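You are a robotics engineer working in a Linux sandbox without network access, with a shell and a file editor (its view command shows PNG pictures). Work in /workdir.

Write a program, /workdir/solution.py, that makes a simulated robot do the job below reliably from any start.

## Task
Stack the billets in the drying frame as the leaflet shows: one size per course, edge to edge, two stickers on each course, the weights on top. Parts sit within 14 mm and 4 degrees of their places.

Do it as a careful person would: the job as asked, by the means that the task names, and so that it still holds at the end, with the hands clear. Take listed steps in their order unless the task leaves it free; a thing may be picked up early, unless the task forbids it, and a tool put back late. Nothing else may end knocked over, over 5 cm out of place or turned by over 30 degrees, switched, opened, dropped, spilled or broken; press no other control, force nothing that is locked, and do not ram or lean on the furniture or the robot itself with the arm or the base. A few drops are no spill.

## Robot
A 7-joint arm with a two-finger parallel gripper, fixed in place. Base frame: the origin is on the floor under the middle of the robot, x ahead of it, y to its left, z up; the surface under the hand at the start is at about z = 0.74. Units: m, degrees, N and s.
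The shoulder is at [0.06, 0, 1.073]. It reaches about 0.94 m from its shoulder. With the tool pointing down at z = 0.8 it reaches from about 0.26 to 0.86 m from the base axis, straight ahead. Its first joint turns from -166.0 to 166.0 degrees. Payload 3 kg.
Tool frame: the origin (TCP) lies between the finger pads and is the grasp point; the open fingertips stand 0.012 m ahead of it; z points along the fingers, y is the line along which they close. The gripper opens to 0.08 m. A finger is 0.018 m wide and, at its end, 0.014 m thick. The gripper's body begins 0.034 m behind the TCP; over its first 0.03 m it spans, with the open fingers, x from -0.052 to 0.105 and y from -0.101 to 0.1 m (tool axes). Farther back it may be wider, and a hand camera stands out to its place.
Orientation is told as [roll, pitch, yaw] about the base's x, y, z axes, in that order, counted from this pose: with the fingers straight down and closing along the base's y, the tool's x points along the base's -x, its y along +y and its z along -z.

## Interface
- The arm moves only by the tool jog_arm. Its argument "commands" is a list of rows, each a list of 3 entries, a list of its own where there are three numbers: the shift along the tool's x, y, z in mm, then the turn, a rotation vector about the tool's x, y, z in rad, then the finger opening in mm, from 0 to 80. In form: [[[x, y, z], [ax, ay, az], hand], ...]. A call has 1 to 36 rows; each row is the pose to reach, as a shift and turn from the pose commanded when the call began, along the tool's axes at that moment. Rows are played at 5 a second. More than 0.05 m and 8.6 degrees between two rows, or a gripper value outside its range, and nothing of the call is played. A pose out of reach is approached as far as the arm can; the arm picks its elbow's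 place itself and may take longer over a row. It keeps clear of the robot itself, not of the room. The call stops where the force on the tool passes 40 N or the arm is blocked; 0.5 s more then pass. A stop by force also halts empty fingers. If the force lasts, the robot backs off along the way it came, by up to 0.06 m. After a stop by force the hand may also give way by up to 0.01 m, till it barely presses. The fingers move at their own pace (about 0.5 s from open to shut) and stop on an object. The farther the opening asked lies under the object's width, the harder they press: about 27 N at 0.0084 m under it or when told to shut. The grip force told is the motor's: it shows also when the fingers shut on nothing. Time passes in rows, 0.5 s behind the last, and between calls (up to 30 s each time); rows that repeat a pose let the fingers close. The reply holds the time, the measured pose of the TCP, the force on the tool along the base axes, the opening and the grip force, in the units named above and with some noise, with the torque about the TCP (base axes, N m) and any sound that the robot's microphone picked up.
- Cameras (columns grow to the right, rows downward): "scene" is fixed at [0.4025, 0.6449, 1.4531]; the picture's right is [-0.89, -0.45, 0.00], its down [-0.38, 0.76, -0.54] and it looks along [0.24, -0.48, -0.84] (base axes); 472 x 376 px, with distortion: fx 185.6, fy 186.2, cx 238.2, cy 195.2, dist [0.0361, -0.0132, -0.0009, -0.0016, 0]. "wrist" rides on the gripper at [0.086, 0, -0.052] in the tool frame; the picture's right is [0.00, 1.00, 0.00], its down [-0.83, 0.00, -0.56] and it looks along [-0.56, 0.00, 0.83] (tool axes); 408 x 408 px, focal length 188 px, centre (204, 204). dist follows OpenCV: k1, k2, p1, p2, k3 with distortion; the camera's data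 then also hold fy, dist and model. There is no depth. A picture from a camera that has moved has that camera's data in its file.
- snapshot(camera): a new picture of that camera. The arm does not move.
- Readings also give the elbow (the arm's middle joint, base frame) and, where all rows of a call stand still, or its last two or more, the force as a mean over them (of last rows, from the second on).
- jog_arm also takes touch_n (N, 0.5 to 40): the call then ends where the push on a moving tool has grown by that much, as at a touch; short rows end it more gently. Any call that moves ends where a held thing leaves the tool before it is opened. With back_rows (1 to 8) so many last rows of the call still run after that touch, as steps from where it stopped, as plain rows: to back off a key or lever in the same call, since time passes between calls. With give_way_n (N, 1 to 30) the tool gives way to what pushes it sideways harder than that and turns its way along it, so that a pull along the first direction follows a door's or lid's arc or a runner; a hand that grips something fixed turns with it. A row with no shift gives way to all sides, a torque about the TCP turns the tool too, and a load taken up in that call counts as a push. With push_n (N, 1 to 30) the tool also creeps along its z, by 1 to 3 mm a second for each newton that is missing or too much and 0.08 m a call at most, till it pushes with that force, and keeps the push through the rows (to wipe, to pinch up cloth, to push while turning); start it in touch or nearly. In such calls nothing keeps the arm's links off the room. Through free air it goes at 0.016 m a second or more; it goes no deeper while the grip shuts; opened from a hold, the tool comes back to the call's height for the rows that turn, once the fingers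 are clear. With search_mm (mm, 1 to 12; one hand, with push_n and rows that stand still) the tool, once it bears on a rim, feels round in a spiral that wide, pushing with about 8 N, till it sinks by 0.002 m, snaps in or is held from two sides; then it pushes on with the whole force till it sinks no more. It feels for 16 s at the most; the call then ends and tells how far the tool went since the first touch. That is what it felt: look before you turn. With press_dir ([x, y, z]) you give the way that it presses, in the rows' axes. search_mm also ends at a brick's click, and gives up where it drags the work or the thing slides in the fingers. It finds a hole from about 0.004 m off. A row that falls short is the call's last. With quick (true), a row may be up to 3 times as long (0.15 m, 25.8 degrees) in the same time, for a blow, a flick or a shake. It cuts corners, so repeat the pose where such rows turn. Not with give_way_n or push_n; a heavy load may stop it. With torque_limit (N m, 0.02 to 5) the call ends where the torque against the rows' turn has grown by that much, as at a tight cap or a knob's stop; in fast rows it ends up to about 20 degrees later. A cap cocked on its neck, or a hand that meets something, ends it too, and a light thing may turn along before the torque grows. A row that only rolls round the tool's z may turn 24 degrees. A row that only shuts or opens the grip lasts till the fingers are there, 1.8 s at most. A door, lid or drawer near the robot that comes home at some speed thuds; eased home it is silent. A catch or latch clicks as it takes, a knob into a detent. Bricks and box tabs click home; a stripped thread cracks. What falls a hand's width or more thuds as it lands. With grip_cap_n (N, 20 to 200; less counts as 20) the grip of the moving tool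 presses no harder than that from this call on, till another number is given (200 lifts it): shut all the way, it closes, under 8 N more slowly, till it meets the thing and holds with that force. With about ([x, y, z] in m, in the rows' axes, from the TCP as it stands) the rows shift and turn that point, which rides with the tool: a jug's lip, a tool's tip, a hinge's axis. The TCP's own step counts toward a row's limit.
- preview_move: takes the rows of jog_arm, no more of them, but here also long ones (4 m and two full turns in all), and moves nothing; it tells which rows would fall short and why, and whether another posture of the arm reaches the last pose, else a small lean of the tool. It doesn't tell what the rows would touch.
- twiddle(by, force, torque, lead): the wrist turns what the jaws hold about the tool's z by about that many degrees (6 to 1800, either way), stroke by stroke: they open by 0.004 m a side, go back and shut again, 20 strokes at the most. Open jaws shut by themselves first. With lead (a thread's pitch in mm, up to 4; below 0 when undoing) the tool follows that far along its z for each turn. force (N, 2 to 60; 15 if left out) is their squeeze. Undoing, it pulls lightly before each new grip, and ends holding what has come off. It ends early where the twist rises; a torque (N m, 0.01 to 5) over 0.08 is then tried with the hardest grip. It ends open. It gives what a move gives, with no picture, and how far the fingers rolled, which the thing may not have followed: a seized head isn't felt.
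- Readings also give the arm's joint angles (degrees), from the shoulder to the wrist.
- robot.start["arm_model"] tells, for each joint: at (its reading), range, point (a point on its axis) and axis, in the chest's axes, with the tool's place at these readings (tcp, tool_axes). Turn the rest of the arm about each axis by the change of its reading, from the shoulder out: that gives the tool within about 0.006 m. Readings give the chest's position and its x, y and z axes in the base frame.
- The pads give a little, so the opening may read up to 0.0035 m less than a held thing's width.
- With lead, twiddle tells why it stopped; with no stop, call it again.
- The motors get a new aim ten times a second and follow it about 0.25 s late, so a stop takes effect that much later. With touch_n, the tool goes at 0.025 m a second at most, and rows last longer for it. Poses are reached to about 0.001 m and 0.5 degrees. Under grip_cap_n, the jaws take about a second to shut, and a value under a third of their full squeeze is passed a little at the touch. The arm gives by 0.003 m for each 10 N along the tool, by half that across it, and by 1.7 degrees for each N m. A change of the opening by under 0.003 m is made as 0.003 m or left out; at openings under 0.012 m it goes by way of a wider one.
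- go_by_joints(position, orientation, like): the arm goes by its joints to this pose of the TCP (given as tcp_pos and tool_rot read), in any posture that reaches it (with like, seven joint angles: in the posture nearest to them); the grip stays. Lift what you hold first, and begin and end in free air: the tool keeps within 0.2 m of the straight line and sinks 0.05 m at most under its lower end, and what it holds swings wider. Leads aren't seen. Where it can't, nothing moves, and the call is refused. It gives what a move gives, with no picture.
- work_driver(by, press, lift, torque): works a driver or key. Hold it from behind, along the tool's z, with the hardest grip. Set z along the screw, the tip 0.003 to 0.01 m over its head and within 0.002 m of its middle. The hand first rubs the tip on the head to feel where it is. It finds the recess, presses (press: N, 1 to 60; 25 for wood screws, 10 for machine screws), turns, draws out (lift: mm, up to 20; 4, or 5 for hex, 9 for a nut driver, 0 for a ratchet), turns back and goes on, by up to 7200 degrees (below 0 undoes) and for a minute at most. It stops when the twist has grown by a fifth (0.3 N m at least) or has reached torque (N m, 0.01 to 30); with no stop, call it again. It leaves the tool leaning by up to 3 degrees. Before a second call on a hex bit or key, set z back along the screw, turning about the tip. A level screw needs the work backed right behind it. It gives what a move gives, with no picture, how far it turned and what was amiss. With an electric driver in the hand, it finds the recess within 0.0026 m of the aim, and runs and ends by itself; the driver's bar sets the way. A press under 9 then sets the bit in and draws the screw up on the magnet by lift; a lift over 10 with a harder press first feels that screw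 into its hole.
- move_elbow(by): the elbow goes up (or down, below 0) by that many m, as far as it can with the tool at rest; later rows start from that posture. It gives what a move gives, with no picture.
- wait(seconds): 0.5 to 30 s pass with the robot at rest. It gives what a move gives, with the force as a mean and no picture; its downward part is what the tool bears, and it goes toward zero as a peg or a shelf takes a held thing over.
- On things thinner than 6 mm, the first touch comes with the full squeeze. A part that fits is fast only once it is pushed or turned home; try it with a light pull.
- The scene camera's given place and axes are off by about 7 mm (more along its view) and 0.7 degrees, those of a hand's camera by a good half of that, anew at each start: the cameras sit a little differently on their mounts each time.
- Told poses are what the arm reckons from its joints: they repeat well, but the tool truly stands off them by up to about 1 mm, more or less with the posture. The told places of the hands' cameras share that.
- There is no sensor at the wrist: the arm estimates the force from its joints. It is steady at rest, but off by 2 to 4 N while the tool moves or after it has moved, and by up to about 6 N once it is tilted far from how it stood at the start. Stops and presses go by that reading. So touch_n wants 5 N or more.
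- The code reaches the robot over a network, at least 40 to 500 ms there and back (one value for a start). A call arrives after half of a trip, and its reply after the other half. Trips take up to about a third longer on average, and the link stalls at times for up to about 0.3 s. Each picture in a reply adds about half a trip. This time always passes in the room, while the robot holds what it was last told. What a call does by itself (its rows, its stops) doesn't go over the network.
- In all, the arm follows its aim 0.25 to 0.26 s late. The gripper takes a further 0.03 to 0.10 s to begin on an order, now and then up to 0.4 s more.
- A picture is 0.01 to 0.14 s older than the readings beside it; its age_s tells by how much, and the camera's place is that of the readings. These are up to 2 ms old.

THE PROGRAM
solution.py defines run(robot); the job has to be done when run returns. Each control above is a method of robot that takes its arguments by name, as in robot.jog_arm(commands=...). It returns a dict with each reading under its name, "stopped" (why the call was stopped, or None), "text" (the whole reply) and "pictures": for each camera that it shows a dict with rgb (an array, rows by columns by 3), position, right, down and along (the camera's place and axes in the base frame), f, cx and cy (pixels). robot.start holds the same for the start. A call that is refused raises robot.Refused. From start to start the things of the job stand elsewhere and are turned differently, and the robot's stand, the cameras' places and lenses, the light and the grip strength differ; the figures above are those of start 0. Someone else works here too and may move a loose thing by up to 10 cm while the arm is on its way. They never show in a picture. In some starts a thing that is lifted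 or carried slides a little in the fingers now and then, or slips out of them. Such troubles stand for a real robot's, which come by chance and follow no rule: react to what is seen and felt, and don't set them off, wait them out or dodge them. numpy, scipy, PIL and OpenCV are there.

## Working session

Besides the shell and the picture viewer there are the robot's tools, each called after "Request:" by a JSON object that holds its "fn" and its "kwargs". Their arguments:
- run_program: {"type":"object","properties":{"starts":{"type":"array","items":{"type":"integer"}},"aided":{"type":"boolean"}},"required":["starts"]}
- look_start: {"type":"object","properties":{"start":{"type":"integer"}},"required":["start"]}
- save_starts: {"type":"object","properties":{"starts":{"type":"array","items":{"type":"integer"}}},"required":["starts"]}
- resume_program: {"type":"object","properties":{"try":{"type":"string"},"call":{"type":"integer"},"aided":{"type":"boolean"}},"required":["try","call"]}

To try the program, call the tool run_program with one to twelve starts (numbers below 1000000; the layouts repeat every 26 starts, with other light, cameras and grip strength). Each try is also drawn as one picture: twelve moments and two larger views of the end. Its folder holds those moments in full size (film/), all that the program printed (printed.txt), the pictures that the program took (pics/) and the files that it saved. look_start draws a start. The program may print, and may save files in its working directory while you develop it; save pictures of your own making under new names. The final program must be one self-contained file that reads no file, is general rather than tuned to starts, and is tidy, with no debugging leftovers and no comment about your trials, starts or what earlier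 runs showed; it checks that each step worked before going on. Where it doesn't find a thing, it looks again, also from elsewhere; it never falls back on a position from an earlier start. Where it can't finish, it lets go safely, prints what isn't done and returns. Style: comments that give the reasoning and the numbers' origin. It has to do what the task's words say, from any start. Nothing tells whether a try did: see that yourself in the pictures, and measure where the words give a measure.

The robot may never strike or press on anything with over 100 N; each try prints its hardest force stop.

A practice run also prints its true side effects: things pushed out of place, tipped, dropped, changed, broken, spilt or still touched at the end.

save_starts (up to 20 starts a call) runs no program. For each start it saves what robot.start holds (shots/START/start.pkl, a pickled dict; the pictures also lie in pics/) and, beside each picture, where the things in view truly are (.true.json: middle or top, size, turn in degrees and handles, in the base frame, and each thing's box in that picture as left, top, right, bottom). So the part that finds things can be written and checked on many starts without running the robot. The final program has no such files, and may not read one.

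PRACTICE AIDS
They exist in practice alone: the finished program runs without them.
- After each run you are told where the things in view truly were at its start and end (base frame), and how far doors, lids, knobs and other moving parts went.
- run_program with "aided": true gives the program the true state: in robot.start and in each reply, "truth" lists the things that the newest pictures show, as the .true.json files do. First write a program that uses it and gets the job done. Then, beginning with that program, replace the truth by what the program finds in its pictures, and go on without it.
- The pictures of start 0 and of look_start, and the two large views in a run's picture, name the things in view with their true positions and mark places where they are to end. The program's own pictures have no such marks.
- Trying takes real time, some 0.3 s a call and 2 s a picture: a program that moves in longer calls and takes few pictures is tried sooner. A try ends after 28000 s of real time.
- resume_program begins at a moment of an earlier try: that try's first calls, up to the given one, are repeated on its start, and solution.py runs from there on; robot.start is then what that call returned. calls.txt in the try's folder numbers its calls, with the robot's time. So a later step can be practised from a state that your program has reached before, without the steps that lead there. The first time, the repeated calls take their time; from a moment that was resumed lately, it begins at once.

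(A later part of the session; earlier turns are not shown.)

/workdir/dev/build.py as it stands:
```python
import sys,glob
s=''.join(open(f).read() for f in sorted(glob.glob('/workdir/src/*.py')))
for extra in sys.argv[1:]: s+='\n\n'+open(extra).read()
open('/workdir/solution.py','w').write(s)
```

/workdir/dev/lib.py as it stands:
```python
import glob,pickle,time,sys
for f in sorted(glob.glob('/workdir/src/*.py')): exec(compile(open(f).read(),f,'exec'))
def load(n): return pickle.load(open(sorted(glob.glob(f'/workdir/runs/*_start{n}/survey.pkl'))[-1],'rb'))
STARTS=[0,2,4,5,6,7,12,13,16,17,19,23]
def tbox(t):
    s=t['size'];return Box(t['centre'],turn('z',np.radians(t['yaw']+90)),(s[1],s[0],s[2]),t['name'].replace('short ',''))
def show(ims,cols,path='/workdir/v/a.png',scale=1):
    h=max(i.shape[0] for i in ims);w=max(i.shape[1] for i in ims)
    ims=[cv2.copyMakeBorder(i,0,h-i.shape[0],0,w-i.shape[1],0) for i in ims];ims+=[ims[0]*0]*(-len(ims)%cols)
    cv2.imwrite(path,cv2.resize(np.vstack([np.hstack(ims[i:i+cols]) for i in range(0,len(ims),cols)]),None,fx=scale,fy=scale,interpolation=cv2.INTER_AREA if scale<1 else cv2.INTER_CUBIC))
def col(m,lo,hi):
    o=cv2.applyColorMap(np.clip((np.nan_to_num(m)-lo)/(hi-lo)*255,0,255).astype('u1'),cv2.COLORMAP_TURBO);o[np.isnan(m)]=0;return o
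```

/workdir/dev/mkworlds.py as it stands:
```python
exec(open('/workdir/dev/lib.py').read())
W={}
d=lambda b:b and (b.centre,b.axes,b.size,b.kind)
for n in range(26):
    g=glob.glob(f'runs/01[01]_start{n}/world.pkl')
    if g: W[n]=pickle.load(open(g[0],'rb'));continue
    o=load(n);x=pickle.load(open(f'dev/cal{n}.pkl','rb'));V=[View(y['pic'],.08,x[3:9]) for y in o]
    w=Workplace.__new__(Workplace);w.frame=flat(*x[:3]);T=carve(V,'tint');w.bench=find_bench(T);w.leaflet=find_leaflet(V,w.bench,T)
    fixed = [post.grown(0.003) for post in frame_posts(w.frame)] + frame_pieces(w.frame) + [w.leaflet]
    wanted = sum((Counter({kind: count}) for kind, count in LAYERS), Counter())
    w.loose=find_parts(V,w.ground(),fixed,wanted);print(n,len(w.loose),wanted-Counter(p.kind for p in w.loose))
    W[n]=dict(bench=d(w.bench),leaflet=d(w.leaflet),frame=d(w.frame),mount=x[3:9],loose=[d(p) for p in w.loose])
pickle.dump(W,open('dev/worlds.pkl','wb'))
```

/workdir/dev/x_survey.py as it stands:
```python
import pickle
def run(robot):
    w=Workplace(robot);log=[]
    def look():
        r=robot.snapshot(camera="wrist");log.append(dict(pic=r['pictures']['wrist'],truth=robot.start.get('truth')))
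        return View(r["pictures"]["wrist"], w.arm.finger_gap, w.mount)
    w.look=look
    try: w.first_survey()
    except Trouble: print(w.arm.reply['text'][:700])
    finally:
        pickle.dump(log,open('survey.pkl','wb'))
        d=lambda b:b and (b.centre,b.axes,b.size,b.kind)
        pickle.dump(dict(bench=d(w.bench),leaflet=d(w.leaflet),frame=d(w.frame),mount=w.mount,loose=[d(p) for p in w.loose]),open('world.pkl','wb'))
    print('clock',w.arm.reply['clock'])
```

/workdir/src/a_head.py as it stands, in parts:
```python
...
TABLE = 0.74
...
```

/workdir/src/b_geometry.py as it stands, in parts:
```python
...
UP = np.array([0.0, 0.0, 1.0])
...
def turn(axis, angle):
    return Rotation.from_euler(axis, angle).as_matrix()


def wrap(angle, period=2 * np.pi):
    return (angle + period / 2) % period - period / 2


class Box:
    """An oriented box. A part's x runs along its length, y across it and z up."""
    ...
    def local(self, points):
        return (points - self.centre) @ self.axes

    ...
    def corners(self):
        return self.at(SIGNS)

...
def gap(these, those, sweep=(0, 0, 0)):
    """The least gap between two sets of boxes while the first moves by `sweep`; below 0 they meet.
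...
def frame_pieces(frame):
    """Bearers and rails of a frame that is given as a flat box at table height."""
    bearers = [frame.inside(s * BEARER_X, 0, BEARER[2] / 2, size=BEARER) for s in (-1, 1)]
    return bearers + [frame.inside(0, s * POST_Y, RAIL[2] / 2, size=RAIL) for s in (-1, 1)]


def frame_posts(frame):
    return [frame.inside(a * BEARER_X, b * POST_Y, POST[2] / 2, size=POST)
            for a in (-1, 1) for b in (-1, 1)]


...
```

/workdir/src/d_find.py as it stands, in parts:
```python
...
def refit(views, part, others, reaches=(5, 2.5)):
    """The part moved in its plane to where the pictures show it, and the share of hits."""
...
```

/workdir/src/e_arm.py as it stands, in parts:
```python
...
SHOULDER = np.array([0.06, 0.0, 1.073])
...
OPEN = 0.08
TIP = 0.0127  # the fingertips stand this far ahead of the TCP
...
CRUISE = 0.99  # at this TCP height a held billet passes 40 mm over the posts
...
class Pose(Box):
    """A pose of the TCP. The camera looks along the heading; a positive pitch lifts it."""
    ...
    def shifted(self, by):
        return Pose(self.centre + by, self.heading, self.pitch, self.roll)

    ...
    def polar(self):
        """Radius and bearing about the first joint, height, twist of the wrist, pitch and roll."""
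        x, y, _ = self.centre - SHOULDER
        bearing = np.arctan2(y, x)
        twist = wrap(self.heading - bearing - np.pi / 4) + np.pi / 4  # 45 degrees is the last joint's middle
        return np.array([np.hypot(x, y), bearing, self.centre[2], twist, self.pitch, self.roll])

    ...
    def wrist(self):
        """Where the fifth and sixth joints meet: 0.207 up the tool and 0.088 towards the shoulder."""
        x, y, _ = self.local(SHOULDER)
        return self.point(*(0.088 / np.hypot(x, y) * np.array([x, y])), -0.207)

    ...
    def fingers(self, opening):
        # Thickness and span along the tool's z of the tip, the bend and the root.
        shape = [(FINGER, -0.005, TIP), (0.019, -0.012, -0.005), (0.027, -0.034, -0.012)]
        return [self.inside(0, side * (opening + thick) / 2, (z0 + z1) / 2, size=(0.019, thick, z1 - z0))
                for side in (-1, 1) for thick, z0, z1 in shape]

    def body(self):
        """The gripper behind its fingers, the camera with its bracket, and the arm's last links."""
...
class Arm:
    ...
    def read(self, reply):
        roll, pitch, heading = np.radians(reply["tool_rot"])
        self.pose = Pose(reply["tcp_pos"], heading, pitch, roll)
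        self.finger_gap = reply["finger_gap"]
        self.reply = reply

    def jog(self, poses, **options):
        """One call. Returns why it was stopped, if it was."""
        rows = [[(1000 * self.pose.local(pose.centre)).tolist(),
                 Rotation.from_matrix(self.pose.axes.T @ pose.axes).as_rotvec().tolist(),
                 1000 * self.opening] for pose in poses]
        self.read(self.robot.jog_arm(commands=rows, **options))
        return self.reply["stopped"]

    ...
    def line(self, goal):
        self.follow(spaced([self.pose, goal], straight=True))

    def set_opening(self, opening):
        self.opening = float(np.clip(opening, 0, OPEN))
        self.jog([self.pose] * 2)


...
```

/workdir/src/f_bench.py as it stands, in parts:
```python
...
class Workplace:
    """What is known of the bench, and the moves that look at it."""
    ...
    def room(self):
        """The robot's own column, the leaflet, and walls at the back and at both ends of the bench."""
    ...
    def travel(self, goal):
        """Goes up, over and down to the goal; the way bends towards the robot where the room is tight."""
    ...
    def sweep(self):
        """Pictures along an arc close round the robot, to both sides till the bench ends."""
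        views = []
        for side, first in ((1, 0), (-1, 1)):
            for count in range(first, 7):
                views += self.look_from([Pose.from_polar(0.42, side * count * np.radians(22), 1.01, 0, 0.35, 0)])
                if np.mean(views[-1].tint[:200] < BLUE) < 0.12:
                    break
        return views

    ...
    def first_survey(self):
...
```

```bash
cd /workdir && sed -i 's/for count in range(first, 7):/for count in range(first, 6):  # beyond 110 degrees the arm meets its own stand/' src/f_bench.py && python dev/build.py dev/x_survey.py
```

```text
(no output)
```

Request:
{"fn": "run_program", "kwargs": {"starts": [21,22,25], "aided": true}}

```text
start 21: the program ran to its end; ended at 84 s after 44 calls; force stops 0; side effects: none; picture: runs/013_start21/film.png
truly, at the start (base frame, m): drying frame middle [0.422, 0.356, 0.83], turned -44.0 degrees; short square billet middle [0.179, 0.508, 0.755], turned -45.0 degrees; short square billet middle [0.094, 0.627, 0.755], turned -46.0 degrees; short square billet middle [0.546, 0.123, 0.755], turned -44.0 degrees; short square billet middle [0.649, 0.005, 0.755], turned -39.0 degrees; short square billet middle [0.85, -0.078, 0.755], turned 140.0 degrees; short sticker middle [0.271, 0.713, 0.748], turned 45.0 degrees; short sticker middle [0.745, 0.195, 0.748], turned 52.0 degrees; short narrow billet middle [0.129, 0.561, 0.752], turned -51.0 degrees; short narrow billet middle [-0.065, 0.735, 0.752], turned -57.0 degrees; short narrow billet middle [0.548, 0.239, 0.752], turned -47.0 degrees; short narrow billet middle [0.803, 0.004, 0.752], turned -36.0 degrees; short sticker middle [0.346, 0.716, 0.748], turned 51.0 degrees; short sticker middle [0.708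, 0.336, 0.748], turned -129.0 degrees; short wide billet middle [0.215, 0.431, 0.749], turned 134.0 degrees; short wide billet middle [0.038, 0.673, 0.749], turned -47.0 degrees
truly, at the end (base frame, m): drying frame middle [0.422, 0.356, 0.83], turned -44.0 degrees; short square billet middle [0.179, 0.508, 0.755], turned -45.0 degrees; short square billet middle [0.094, 0.627, 0.755], turned -46.0 degrees; short square billet middle [0.546, 0.123, 0.755], turned -44.0 degrees; short square billet middle [0.649, 0.005, 0.755], turned -39.0 degrees; short square billet middle [0.85, -0.078, 0.755], turned 140.0 degrees; short sticker middle [0.271, 0.713, 0.748], turned 45.0 degrees; short sticker middle [0.745, 0.195, 0.748], turned 52.0 degrees; short narrow billet middle [0.129, 0.561, 0.752], turned -51.0 degrees; short narrow billet middle [-0.065, 0.735, 0.752], turned -57.0 degrees; short narrow billet middle [0.548, 0.239, 0.752], turned -47.0 degrees; short narrow billet middle [0.803, 0.004, 0.752], turned -36.0 degrees; short sticker middle [0.346, 0.716, 0.748], turned 51.0 degrees; short sticker middle [0.708, 0.336, 0.748], turned -129.0 degrees; short wide billet middle [0.215, 0.431, 0.749], turned 134.0 degrees; short wide billet middle [0.038, 0.673, 0.749], turned -47.0 degrees
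frame hits 0.93 22 views; missing {} 20
clock 83.7

start 22: the program ran to its end; ended at 76 s after 44 calls; force stops 0; side effects: none; picture: runs/013_start22/film.png
truly, at the start (base frame, m): drying frame middle [0.39, 0.326, 0.83], turned -41.0 degrees; short square billet middle [0.18, 0.498, 0.755], turned -48.0 degrees; short square billet middle [0.055, 0.6, 0.755], turned -47.0 degrees; short square billet middle [0.541, 0.109, 0.755], turned -45.0 degrees; short square billet middle [0.68, 0.03, 0.755], turned -45.0 degrees; short square billet middle [0.873, -0.024, 0.755], turned 150.0 degrees; short sticker middle [0.336, 0.644, 0.748], turned -129.0 degrees; short sticker middle [0.612, 0.33, 0.748], turned 43.0 degrees; short narrow billet middle [0.135, 0.557, 0.752], turned -49.0 degrees; short narrow billet middle [0.011, 0.788, 0.752], turned -34.0 degrees; short narrow billet middle [0.506, 0.181, 0.752], turned -47.0 degrees; short narrow billet middle [0.776, 0.016, 0.752], turned -46.0 degrees; short sticker middle [0.414, 0.663, 0.748], turned 51.0 degrees; short sticker middle [0.743, 0.286, 0.748], turned 47.0 degrees; short wide billet middle [0.24, 0.45, 0.749], turned -43.0 degrees; short wide billet middle [0.016, 0.658, 0.749], turned -45.0 degrees
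truly, at the end (base frame, m): drying frame middle [0.39, 0.326, 0.83], turned -41.0 degrees; short square billet middle [0.18, 0.498, 0.755], turned -48.0 degrees; short square billet middle [0.055, 0.6, 0.755], turned -47.0 degrees; short square billet middle [0.541, 0.109, 0.755], turned -45.0 degrees; short square billet middle [0.68, 0.03, 0.755], turned -45.0 degrees; short square billet middle [0.873, -0.024, 0.755], turned 150.0 degrees; short sticker middle [0.336, 0.644, 0.748], turned -129.0 degrees; short sticker middle [0.612, 0.33, 0.748], turned 43.0 degrees; short narrow billet middle [0.135, 0.557, 0.752], turned -49.0 degrees; short narrow billet middle [0.011, 0.788, 0.752], turned -34.0 degrees; short narrow billet middle [0.506, 0.181, 0.752], turned -47.0 degrees; short narrow billet middle [0.776, 0.016, 0.752], turned -46.0 degrees; short sticker middle [0.414, 0.663, 0.748], turned 51.0 degrees; short sticker middle [0.743, 0.286, 0.748], turned 47.0 degrees; short wide billet middle [0.24, 0.45, 0.749], turned -43.0 degrees; short wide billet middle [0.016, 0.658, 0.749], turned -45.0 degrees
frame hits 0.93 22 views; missing {} 20
clock 76.0

start 25: the program ran to its end; ended at 62 s after 40 calls; force stops 0; side effects: none; picture: runs/013_start25/film.png
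truly, at the start (base frame, m): drying frame middle [0.295, 0.322, 0.83], turned 135.0 degrees; short square billet middle [0.138, 0.529, 0.755], turned -47.0 degrees; short square billet middle [0.037, 0.647, 0.755], turned -48.0 degrees; short square billet middle [0.506, 0.168, 0.755], turned -46.0 degrees; short square billet middle [0.63, 0.055, 0.755], turned -49.0 degrees; short square billet middle [0.836, 0.002, 0.755], turned -42.0 degrees; short sticker middle [0.287, 0.68, 0.748], turned 45.0 degrees; short sticker middle [0.691, 0.266, 0.748], turned 44.0 degrees; short narrow billet middle [0.087, 0.582, 0.752], turned -49.0 degrees; short narrow billet middle [-0.042, 0.798, 0.752], turned 132.0 degrees; short narrow billet middle [0.449, 0.217, 0.752], turned -48.0 degrees; short narrow billet middle [0.715, 0.012, 0.752], turned -36.0 degrees; short sticker middle [0.335, 0.699, 0.748], turned 48.0 degrees; short sticker middle [0.726, 0.339, 0.748], turned 51.0 degrees; short wide billet middle [0.22, 0.497, 0.749], turned -44.0 degrees; short wide billet middle [0.064, 0.78, 0.749], turned -43.0 degrees
truly, at the end (base frame, m): drying frame middle [0.295, 0.322, 0.83], turned 135.0 degrees; short square billet middle [0.138, 0.529, 0.755], turned -47.0 degrees; short square billet middle [0.037, 0.647, 0.755], turned -48.0 degrees; short square billet middle [0.506, 0.168, 0.755], turned -46.0 degrees; short square billet middle [0.63, 0.055, 0.755], turned -49.0 degrees; short square billet middle [0.836, 0.002, 0.755], turned -42.0 degrees; short sticker middle [0.287, 0.68, 0.748], turned 45.0 degrees; short sticker middle [0.691, 0.266, 0.748], turned 44.0 degrees; short narrow billet middle [0.087, 0.582, 0.752], turned -49.0 degrees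; short narrow billet middle [-0.042, 0.798, 0.752], turned 132.0 degrees; short narrow billet middle [0.449, 0.217, 0.752], turned -48.0 degrees; short narrow billet middle [0.715, 0.012, 0.752], turned -36.0 degrees; short sticker middle [0.335, 0.699, 0.748], turned 48.0 degrees; short sticker middle [0.726, 0.339, 0.748], turned 51.0 degrees; short wide billet middle [0.22, 0.497, 0.749], turned -44.0 degrees; short wide billet middle [0.064, 0.78, 0.749], turned -43.0 degrees
frame hits 0.93 20 views; missing {} 20
clock 61.8
```

```bash
cd /workdir && python - <<'E'
exec(open('/workdir/dev/lib.py').read())
W=pickle.load(open('dev/worlds.pkl','rb')) if 0 else {}
s=open('dev/mkworlds.py').read()
s=s.replace("g=glob.glob(f'runs/01[01]_start{n}/world.pkl')","g=sorted(glob.glob(f'runs/01[013]_start{n}/world.pkl'))[::-1]")
s=s.replace("    if g: W[n]=pickle.load(open(g[0],'rb'));continue\n","    if g: W[n]=pickle.load(open(g[0],'rb'))\n    if g and n!=10: continue\n")
s=s.replace("x=pickle.load(open(f'dev/cal{n}.pkl','rb'))","x=pickle.load(open(f'dev/cal{n}.pkl','rb')) if not g else np.r_[W[n]['frame'][0][:2],Box(*W[n]['frame']).yaw,W[n]['mount']]")
open('dev/mkworlds.py','w').write(s)
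E
cat >> dev/lib.py <<'E'
def world(n,cls=None):
    d=pickle.load(open('/workdir/dev/worlds.pkl','rb'))[n];cls=cls or Workplace;w=cls.__new__(cls)
    w.bench,w.leaflet,w.frame=[Box(*d[k]) for k in('bench','leaflet','frame')];w.loose=[Box(*p) for p in d['loose']];w.mount=d['mount'];return w
def sketch(w,extra=(),S=300,title=''):
    im=np.full((int(1.1*S),int(1.55*S),3),255,'u1');b=w.bench
    px=lambda P:(np.c_[.775-b.local(P)[:,1],.45-b.local(P)[:,0]]*S*8).astype('i4')
    def dr(x,c,f=True):
        h=cv2.convexHull(px(x.corners()));cv2.fillConvexPoly(im,h,c,cv2.LINE_AA,3) if f else cv2.polylines(im,[h],True,c,1,cv2.LINE_AA,3)
    dr(b,(240,215,190));dr(w.leaflet,(200,200,200))
    for x in frame_pieces(w.frame): dr(x,(0,190,230) if x.size[2]>.02 else (150,230,250))
    C={'square billet':(60,60,200),'narrow billet':(60,160,60),'wide billet':(200,90,60),'sticker':(170,60,170),'weight':(0,0,0)}
    for x in w.loose: dr(x,C[x.kind])
    cv2.circle(im,tuple(int(v) for v in px(SHOULDER[None])[0]),int(.793*S*8),(120,120,120),1,cv2.LINE_AA,3)
    for x,c in extra: dr(x,c,False)
    cv2.putText(im,title,(3,18),0,.6,(0,0,0),2);return im
E
python dev/mkworlds.py | tr '\n' ';'; python -c "
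exec(open('/workdir/dev/lib.py').read())
show([sketch(world(n),title=str(n),S=250) for n in range(26)],5)"
```

```text
0 20 Counter();2 20 Counter();4 20 Counter();5 20 Counter();6 20 Counter();7 20 Counter();10 20 Counter();12 20 Counter();13 20 Counter();16 20 Counter();17 20 Counter();19 20 Counter();23 20 Counter();
```

View /workdir/v/a.png

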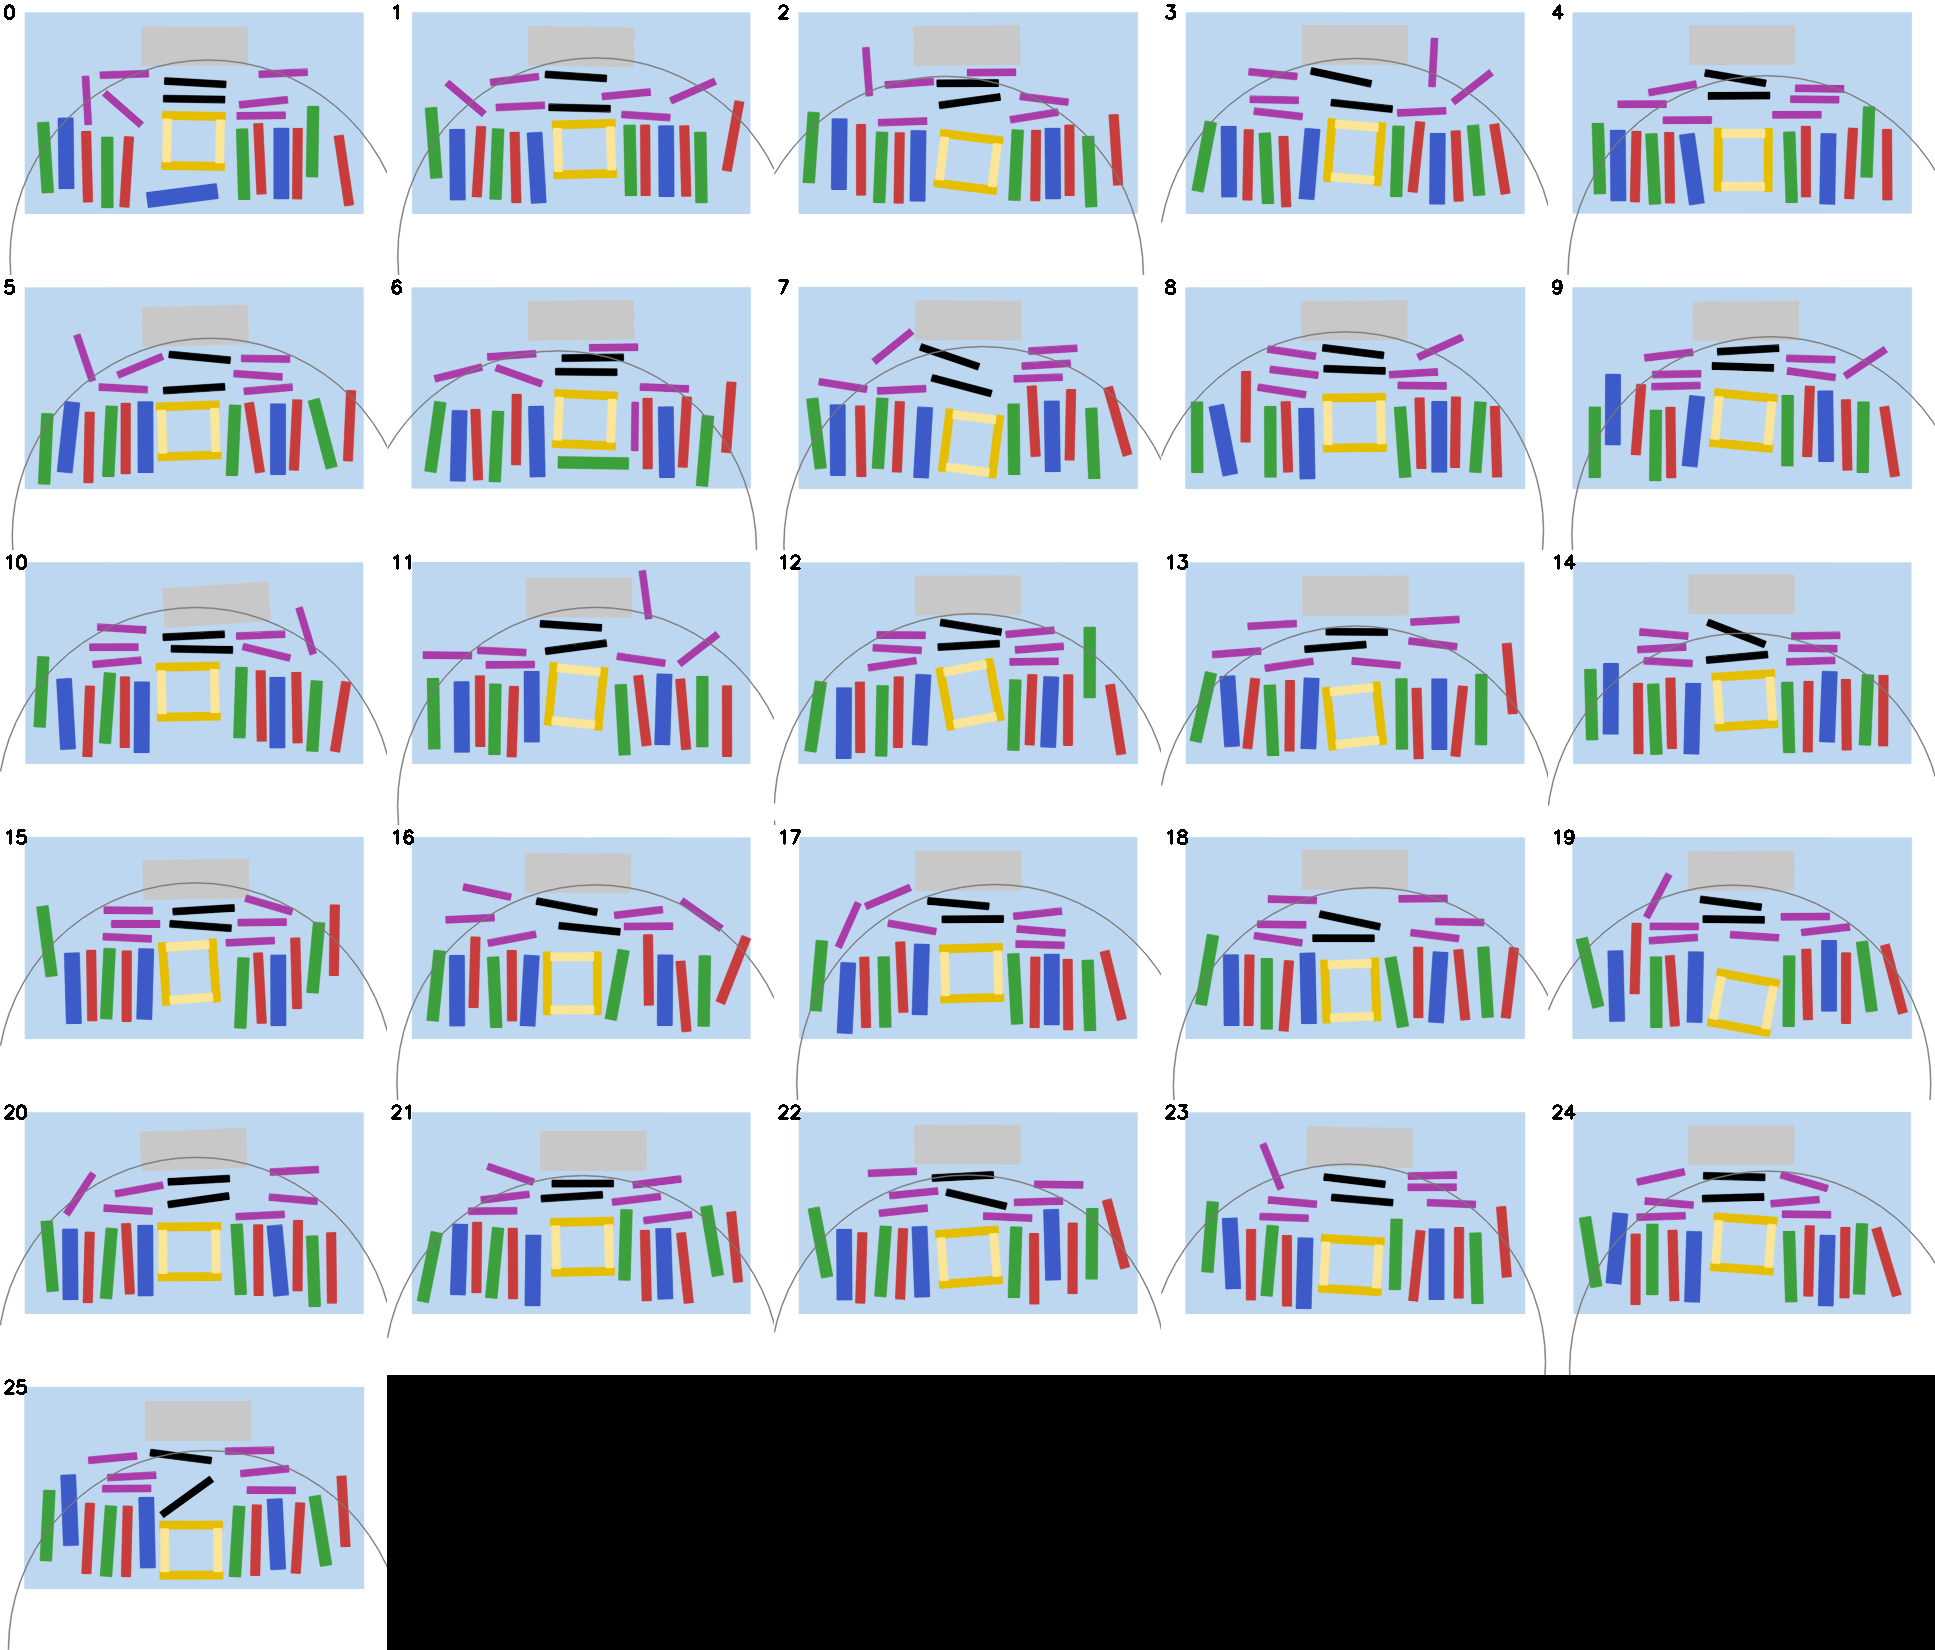

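```bash
cd /workdir && python - <<'E'
s=open('src/e_arm.py').read()
s=s.replace('''    def set_opening(self, opening):''','''    def feel(self, goal, force=6, step=0.0025):
        """Creeps straight to the goal. Returns whether something stopped the tool on the way."""
        start = self.pose
        count = min(int(np.linalg.norm(goal.centre - start.centre) / step) + 1, 35)
        path = [goal.shifted((start.centre - goal.centre) * (1 - k / count)) for k in range(1, count + 1)]
        return bool(self.jog(path + path[-1:], touch_n=force))

    def set_opening(self, opening):''')
open('src/e_arm.py','w').write(s)
E
cat > dev/x_exp.py <<'E'
def run(robot):
    w=Workplace(robot);w.first_survey();a=w.arm
    near=lambda x,y:min(w.loose,key=lambda p:np.hypot(p.centre[0]-x,p.centre[1]-y))
    def rel(tag): print(tag,a.pose.centre.round(4),a.reply['wrist_force'],a.reply['moment'],a.reply['finger_gap'],a.reply['gripper_force'],(a.reply['stopped'] or '')[:30])
    def away(p,k): 
        h=p.yaw+k*np.pi/2
        return h if np.cos(h-Pose(p.centre,0).polar()[1])>0 else h+np.pi
    def remeasure(p,shift):
        w.travel(Pose((*p.centre[:2],CRUISE),a.pose.heading));v=w.look();best=max((refit([v],p.shifted(shift*k),[q for q in w.loose if q is not p],(6,3)) for k in (0,.25,.5,.75,1)),key=lambda r:r[1])
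        print('  moved',(p.local(best[0].centre)*1e3).round(1),round(np.degrees(best[0].yaw-p.yaw),1),round(best[1],2));p.centre,p.axes=best[0].centre,best[0].axes
    for p,d,press in ((near(.8,-.298),-.03,.003),(near(.75,.06),-.02,.004)):
        h=away(p,1);u=turn('z',h)[:,0];print(p.kind,p.centre.round(3))
        g=Pose((*p.centre[:2],p.top+TIP+.012),h,-.15);w.travel(g);a.line(g);rel('over')
        a.feel(g.shifted(-.02*UP));rel('touch');g=a.pose.shifted(-press*UP);a.jog([g]*3);rel('press')
        a.jog([a.pose.shifted(u*d*k/8) for k in range(1,9)]+[a.pose.shifted(u*d)]*2);rel('drag')
        remeasure(p,u*d)
    for p,offs in ((near(.7,.06),(0,.02,.045)),(near(.404,.327),(.05,.09)),(near(.656,.343),(.07,))):
        for off in offs:
            h=p.yaw if -1.7<wrap(p.yaw-Pose(p.centre,0).polar()[1])<1.7 else p.yaw+np.pi
            u=turn('z',h)[:,0];g=Pose((*(p.centre-u*off)[:2],max(p.top-.017,TABLE+.002)+TIP),h);print(p.kind,off,'gap',round(gap(g.body()+g.fingers(p.size[1]+.01),w.room()+frame_posts(w.frame)+frame_pieces(w.frame)+[q for q in w.loose if q is not p]),4))
            w.travel(g.shifted(.06*UP));a.set_opening(p.size[1]+.01);a.line(g.shifted(.02*UP));a.feel(g);rel(' down');a.set_opening(0);rel(' shut');w.look()
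            a.line(g.shifted(.04*UP));a.read(robot.wait(seconds=3));rel(' up');v=w.look()
            a.line(g.shifted(.012*UP));a.feel(g.shifted(-.003*UP));rel(' set');a.set_opening(p.size[1]+.01);a.line(g.shifted(.04*UP));a.read(robot.wait(seconds=1));rel(' free');a.set_opening(OPEN);remeasure(p,u*0)
E
python dev/build.py dev/x_exp.py
```

```text
(no output)
```

Request:
{"fn": "run_program", "kwargs": {"starts": [0], "aided": true}}

```text
start 0: the program ran to its end; ended at 300 s after 160 calls; force stops 0; side effects: none; picture: runs/014_start0/film.png
truly, at the start (base frame, m): drying frame middle [0.529, 0.06, 0.83], turned -91.0 degrees; short square billet middle [0.404, 0.327, 0.755], turned -94.0 degrees; short square billet middle [0.424, 0.486, 0.755], turned -88.0 degrees; short square billet middle [0.457, -0.205, 0.755], turned -87.0 degrees; short square billet middle [0.439, -0.355, 0.755], turned -90.0 degrees; short square billet middle [0.412, -0.542, 0.755], turned -81.0 degrees; short sticker middle [0.656, 0.343, 0.748], turned 139.0 degrees; short sticker middle [0.63, -0.21, 0.748], turned 1.0 degrees; short narrow billet middle [0.402, 0.405, 0.752], turned -90.0 degrees; short narrow billet middle [0.462, 0.652, 0.752], turned -86.0 degrees; short narrow billet middle [0.436, -0.139, 0.752], turned -88.0 degrees; short narrow billet middle [0.527, -0.416, 0.752], turned -91.0 degrees; short sticker middle [0.691, 0.486, 0.748], turned 93.0 degrees; short sticker middle [0.8, -0.298, 0.748], turned -177.0 degrees; short wide billet middle [0.31, 0.105, 0.749], turned 7.0 degrees; short wide billet middle [0.479, 0.57, 0.749], turned -89.0 degrees
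truly, at the end (base frame, m): drying frame middle [0.529, 0.061, 0.83], turned -91.0 degrees; short square billet middle [0.405, 0.326, 0.755], turned -94.0 degrees; short square billet middle [0.424, 0.486, 0.755], turned -88.0 degrees; short square billet middle [0.457, -0.205, 0.755], turned -87.0 degrees; short square billet middle [0.439, -0.355, 0.755], turned -90.0 degrees; short square billet middle [0.412, -0.542, 0.755], turned -81.0 degrees; short sticker middle [0.657, 0.344, 0.748], turned 139.0 degrees; short narrow billet middle [0.402, 0.405, 0.752], turned -90.0 degrees; short narrow billet middle [0.462, 0.652, 0.752], turned -86.0 degrees; short narrow billet middle [0.436, -0.139, 0.752], turned -88.0 degrees; short narrow billet middle [0.527, -0.416, 0.752], turned -91.0 degrees; short sticker middle [0.691, 0.486, 0.748], turned 93.0 degrees; short wide billet middle [0.31, 0.105, 0.749], turned 7.0 degrees; short wide billet middle [0.479, 0.57, 0.749], turned -89.0 degrees; short wide billet middle [0.44, -0.29, 0.749], turned -90.0 degrees; short sticker middle [0.796, 0.337, 0.748], turned 2.0 degrees
48 27.2 stopped in row 8: the force on
 free [0.6962 0.0568 0.7949] [1.8, -0.4, -1.2] [0.12, 0.2, 0.12] 0.0348 0.1 
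  moved [ 0.2 -1.3  0. ] 0.1 1.0
weight 0.02 gap -0.0083
 down [0.6975 0.0361 0.755 ] [1.1, 0.1, 2.1] [0.02, 0.4, 0.28] 0.0354 0.1 
 shut [0.6974 0.0362 0.755 ] [0.9, 0.0, 2.2] [-0.02, 0.31, 0.23] 0.0248 27.0 
 up [0.6973 0.0372 0.7946] [-0.8, 0.0, -8.0] [-0.2, 0.02, 0.09] 0.0248 27.2 
 set [0.6984 0.0366 0.7552] [1.0, -0.1, -4.0] [-0.12, 0.26, 0.23] 0.0248 26.8 stopped in row 7: the force on
 free [0.6966 0.0363 0.7946] [0.6, 0.4, 0.9] [0.05, 0.2, 0.05] 0.0348 0.0 
  moved [ 0.  -1.6  0. ] -0.0 1.0
weight 0.045 gap -0.0083
 down [0.6989 0.0119 0.7557] [-0.1, 0.9, 2.4] [-0.17, 0.13, 0.15] 0.0355 0.1 
 shut [0.6987 0.012  0.7559] [-0.6, 0.6, 2.1] [-0.01, 0.15, 0.23] 0.0248 27.4 
 up [0.6981 0.0117 0.7935] [0.7, 0.4, -5.4] [-0.15, 0.05, 0.2] 0.0248 27.4 
 set [0.6983 0.0122 0.7584] [2.5, -0.3, -3.3] [0.0, 0.44, 0.11] 0.0248 26.8 stopped in row 6: the force on
 free [0.6978 0.0113 0.7951] [-0.1, -0.2, 0.8] [0.14, -0.02, -0.02] 0.0348 0.1 
  moved [-0.2 -0.3  0. ] -0.0 1.0
square billet 0.05 gap 0.0103
 down [0.3555 0.3289 0.7653] [0.2, -1.5, 1.0] [0.1, 0.1, 0.17] 0.0449 0.1 
 shut [0.3555 0.3287 0.7655] [0.4, -1.5, 1.0] [0.04, 0.27, 0.26] 0.0348 27.3 
 up [0.3552 0.3299 0.8056] [0.6, 0.3, -1.0] [0.11, 0.25, 0.13] 0.0348 27.3 
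 set [0.3557 0.3296 0.7656] [-0.2, 0.2, -1.3] [-0.08, 0.26, 0.18] 0.0348 27.4 stopped in row 8: the force on
 free [0.356  0.3298 0.8052] [1.1, -0.4, 0.0] [0.15, 0.21, 0.08] 0.0449 0.1 
  moved [-0.3  1.   0. ] -0.2 1.0
square billet 0.09 gap 0.0083
 down [0.3164 0.3313 0.7656] [0.9, 1.0, 0.7] [-0.24, 0.17, -0.06] 0.0449 0.1 
 shut [0.3163 0.3312 0.7657] [0.6, 0.6, 0.3] [-0.2, 0.13, 0.07] 0.0348 26.8 
 up [0.315  0.3316 0.8056] [1.6, 1.0, -2.2] [-0.11, 0.55, 0.06] 0.0348 27.6 
 set [0.3164 0.3317 0.7659] [1.1, 0.7, 1.2] [-0.12, 0.22, 0.14] 0.0348 27.0 stopped in row 7: the force on
 free [0.3157 0.3305 0.805 ] [2.0, -1.6, -0.3] [0.16, 0.23, 0.22] 0.0449 0.1 
  moved [-0.4  0.7  0. ] 0.0 1.0
sticker 0.07 gap 0.0123
 down [0.6107 0.2878 0.7542] [0.9, -0.1, 0.5] [-0.13, 0.24, 0.09] 0.0347 0.1 
 shut [0.6106 0.2877 0.754 ] [0.9, -0.1, 0.5] [-0.11, 0.24, 0.08] 0.0245 27.0 
 up [0.6104 0.2884 0.7954] [1.1, 0.6, -0.2] [-0.09, 0.28, 0.09] 0.0245 26.6 
 set [0.6105 0.2888 0.754 ] [0.0, -0.9, 4.5] [0.01, 0.12, 0.1] 0.0245 27.3 
 free [0.6101 0.2874 0.7927] [0.3, -0.2, 0.1] [0.13, 0.02, 0.12] 0.0354 0.1 
  moved [1.4 1.  0. ] 0.5 0.7
```

```bash
cd /workdir && head -n 19 runs/014_start0/printed.txt | cut -c1-150; ls runs/014_start0/pics/*wrist.png | tail -n 22 | xargs -n1 basename | tr '\n' ' '; python -c "
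exec(open('/workdir/dev/lib.py').read())
F=sorted(glob.glob('runs/014_start0/pics/*wrist.png'))[-18:]
show([cv2.imread(F[i]) for i in (0,3,6,9,12,15,1,4,7,10,13,16)],6,scale=.75)"
```

```text
frame hits 0.91 22 views; missing {} 20
sticker [ 0.799 -0.3    0.748]
over [ 0.8001 -0.3     0.7806] [-1.4, 0.6, -2.2] [-0.05, -0.08, 0.09] 0.0801 0.0 
touch [ 0.8    -0.2997  0.7702] [1.1, 0.1, -0.5] [0.07, 0.19, -0.01] 0.0799 0.0 stopped in row 7: the force on
press [ 0.8004 -0.2999  0.77  ] [-0.5, 0.2, 3.2] [-0.06, 0.21, 0.07] 0.0797 0.0 
drag [ 0.7713 -0.3009  0.7701] [3.0, -0.7, 2.7] [0.0, 0.33, 0.1] 0.0801 0.0 
  moved [-1.7 28.4  0. ] 0.1 1.0
weight [0.762 0.052 0.747]
over [0.762  0.0519 0.7784] [2.6, -0.3, 1.6] [0.05, 0.32, 0.22] 0.0801 0.0 
touch [0.7653 0.0496 0.7691] [0.7, 0.7, 4.1] [-0.37, 0.02, 0.15] 0.0801 0.0 stopped in row 8: the arm was 
press [0.7659 0.0496 0.7691] [-2.1, -1.9, 11.0] [-0.06, 0.14, 0.19] 0.0801 0.1 
drag [0.7554 0.0454 0.7696] [-0.6, 0.3, -0.9] [-0.01, 0.11, 0.24] 0.0801 0.1 stopped in row 8: the arm was 
  moved [-0.1  0.5  0. ] -0.2 1.0
weight 0 gap -0.0076
 down [0.6965 0.0567 0.7549] [-0.1, 1.4, 1.9] [-0.24, 0.14, 0.34] 0.0348 0.0 
 shut [0.6964 0.0567 0.755 ] [-0.3, 1.7, 2.1] [-0.4, 0.22, 0.15] 0.0248 26.3 
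 up [0.6959 0.0564 0.7942] [0.5, 0.2, -6.1] [-0.15, 0.13, 0.11] 0.0248 27.2 
 set [0.6965 0.0564 0.7548] [-0.6, 0.2, -6.9] [-0.12, -0.04, 0.07] 0.0248 27.2 stopped in row 8: the force on
 free [0.6962 0.0568 0.7949] [1.8, -0.4, -1.2] [0.12, 0.2, 0.12] 0.0348 0.1 
052_wrist.png 055_wrist.png 065_wrist.png 074_wrist.png 082_wrist.png 085_wrist.png 095_wrist.png 102_wrist.png 106_wrist.png 116_wrist.png 123_wrist.png 126_wrist.png 135_wrist.png 142_wrist.png 146_wrist.png 155_wrist.png 161_wrist.png 165_wrist.png 174_wrist.png 181_wrist.png 184_wrist.png 193_wrist.png 
```

View /workdir/v/a.png

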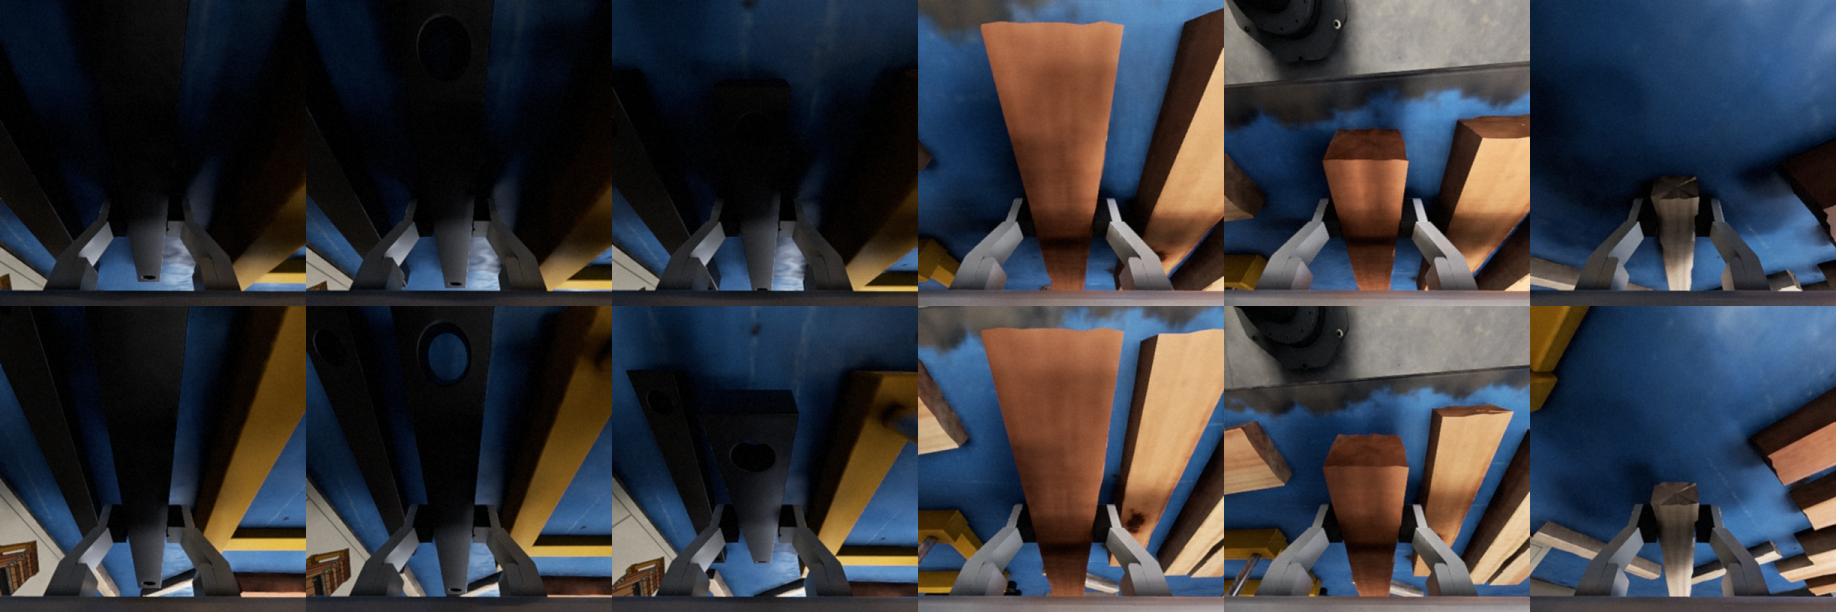

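```bash
cd /workdir
python - <<'E'
s=open('dev/x_exp.py').read()
a=s.index("    for p,d,press in")
s=s[:a]+'''    for p,k,d,press in ((near(.75,.06),1,-.015,10),(near(.75,.06),0,.03,10),(near(.75,.06),0,-.03,18),(near(.479,.57),0,-.03,8)):
        h=away(p,1);u=turn('z',away(p,k))[:,0];print(p.kind,p.centre.round(3))
        g=Pose((*p.centre[:2],p.top+TIP+.012),h,.12);w.travel(g);a.line(g);rel('over')
        a.feel(g.shifted(-.02*UP));rel('touch');a.jog([a.pose]*6,push_n=press);rel('press')
        a.jog([a.pose.shifted(u*d*k/6) for k in range(1,7)]+[a.pose.shifted(u*d)]*2,push_n=press);rel('drag')
        remeasure(p,u*d)
'''
open('dev/x_exp2.py','w').write(s)
E
python dev/build.py dev/x_exp2.py
```

```text
(no output)
```

Request:
{"fn": "run_program", "kwargs": {"starts": [0], "aided": true}}

```text
start 0: the program ran to its end; ended at 146 s after 72 calls; force stops 2, the hardest at 40 N; side effects: none; picture: runs/015_start0/film.png
truly, at the start (base frame, m): drying frame middle [0.529, 0.06, 0.83], turned -91.0 degrees; short square billet middle [0.404, 0.327, 0.755], turned -94.0 degrees; short square billet middle [0.424, 0.486, 0.755], turned -88.0 degrees; short square billet middle [0.457, -0.205, 0.755], turned -87.0 degrees; short square billet middle [0.439, -0.355, 0.755], turned -90.0 degrees; short square billet middle [0.412, -0.542, 0.755], turned -81.0 degrees; short sticker middle [0.656, 0.343, 0.748], turned 139.0 degrees; short sticker middle [0.63, -0.21, 0.748], turned 1.0 degrees; short narrow billet middle [0.402, 0.405, 0.752], turned -90.0 degrees; short narrow billet middle [0.462, 0.652, 0.752], turned -86.0 degrees; short narrow billet middle [0.436, -0.139, 0.752], turned -88.0 degrees; short narrow billet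 middle [0.527, -0.416, 0.752], turned -91.0 degrees; short sticker middle [0.691, 0.486, 0.748], turned 93.0 degrees; short sticker middle [0.8, -0.298, 0.748], turned -177.0 degrees; short wide billet middle [0.31, 0.105, 0.749], turned 7.0 degrees; short wide billet middle [0.479, 0.57, 0.749], turned -89.0 degrees
truly, at the end (base frame, m): drying frame middle [0.529, 0.06, 0.83], turned -91.0 degrees; short square billet middle [0.424, 0.486, 0.755], turned -88.0 degrees; short square billet middle [0.457, -0.205, 0.755], turned -87.0 degrees; short square billet middle [0.439, -0.355, 0.755], turned -90.0 degrees; short square billet middle [0.412, -0.542, 0.755], turned -81.0 degrees; short sticker middle [0.63, -0.21, 0.748], turned 1.0 degrees; short narrow billet middle [0.402, 0.405, 0.752], turned -90.0 degrees; short narrow billet middle [0.462, 0.652, 0.752], turned -86.0 degrees; short narrow billet middle [0.436, -0.139, 0.752], turned -88.0 degrees; short narrow billet middle [0.527, -0.416, 0.752], turned -91.0 degrees; short sticker middle [0.691, 0.486, 0.748], turned 93.0 degrees; short sticker middle [0.8, -0.298, 0.748], turned -177.0 degrees; short wide billet middle [0.31, 0.105, 0.749], turned 7.0 degrees; short wide billet middle [0.452, 0.569, 0.749], turned -89.0 degrees; short wide billet middle [0.44, -0.29, 0.749], turned -90.0 degrees; short sticker middle [0.796, 0.337, 0.748], turned 2.0 degrees
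frame hits 0.91 22 views; missing {} 20
weight [0.762 0.052 0.747]
over [0.7612 0.0518 0.7788] [-0.1, 1.1, -2.1] [-0.11, 0.09, 0.03] 0.0801 0.0 
touch [0.7625 0.052  0.7588] [-0.1, 1.1, 1.0] [-0.15, 0.02, 0.14] 0.0801 0.1 
press [0.7614 0.0521 0.7538] [-4.3, -0.4, 10.0] [-0.03, 0.29, 0.15] 0.0797 0.1 
drag [0.7502 0.0526 0.7537] [8.8, 0.8, 9.8] [-0.33, 0.03, 0.18] 0.0799 0.1 
  moved [0. 0. 0.] 0.0 0.0
weight [0.762 0.052 0.747]
over [0.7623 0.0523 0.7792] [1.4, 2.7, -0.7] [-0.26, 0.24, 0.19] 0.0801 0.0 
touch [0.7613 0.0513 0.7585] [1.3, 0.3, 1.0] [-0.19, 0.07, 0.23] 0.0801 0.0 
press [0.7607 0.0513 0.7538] [-0.4, 1.6, 9.0] [-0.6, 0.17, 0.1] 0.0801 0.1 
drag [0.763  0.0767 0.7542] [-0.2, 0.3, -1.2] [-0.08, 0.14, 0.08] 0.0801 0.0 stopped in row 8: the force on
  moved [0. 0. 0.] 0.0 0.0
weight [0.762 0.052 0.747]
over [0.7619 0.0515 0.7794] [-0.1, 1.0, -0.6] [-0.11, 0.1, 0.14] 0.0801 0.1 
touch [0.7618 0.0522 0.7582] [0.3, -0.1, 1.8] [0.03, 0.06, 0.03] 0.0801 0.2 
press [0.7612 0.052  0.754 ] [-5.9, -0.3, 18.4] [-0.25, 0.12, 0.3] 0.0799 0.1 
drag [0.7609 0.0487 0.7537] [-1.3, 0.3, 1.4] [0.0, 0.07, 0.09] 0.0801 0.0 stopped in row 4: the force on
  moved [0. 0. 0.] 0.0 0.0
wide billet [0.48  0.569 0.749]
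over [0.4806 0.5686 0.783 ] [-0.4, -0.8, 0.4] [0.14, 0.2, 0.23] 0.0801 0.0 
touch [0.4797 0.5687 0.7719] [0.9, -0.4, 1.1] [0.01, 0.2, 0.01] 0.0801 0.0 stopped in row 8: the force on
press [0.4804 0.5692 0.7716] [-1.2, -0.2, 7.7] [0.06, 0.32, -0.01] 0.0801 0.1 
drag [0.4526 0.5685 0.7716] [4.3, 1.8, 7.6] [0.08, 0.36, 0.09] 0.0796 0.0 
  moved [-26.8   0.3   0. ] 0.1 1.0
```

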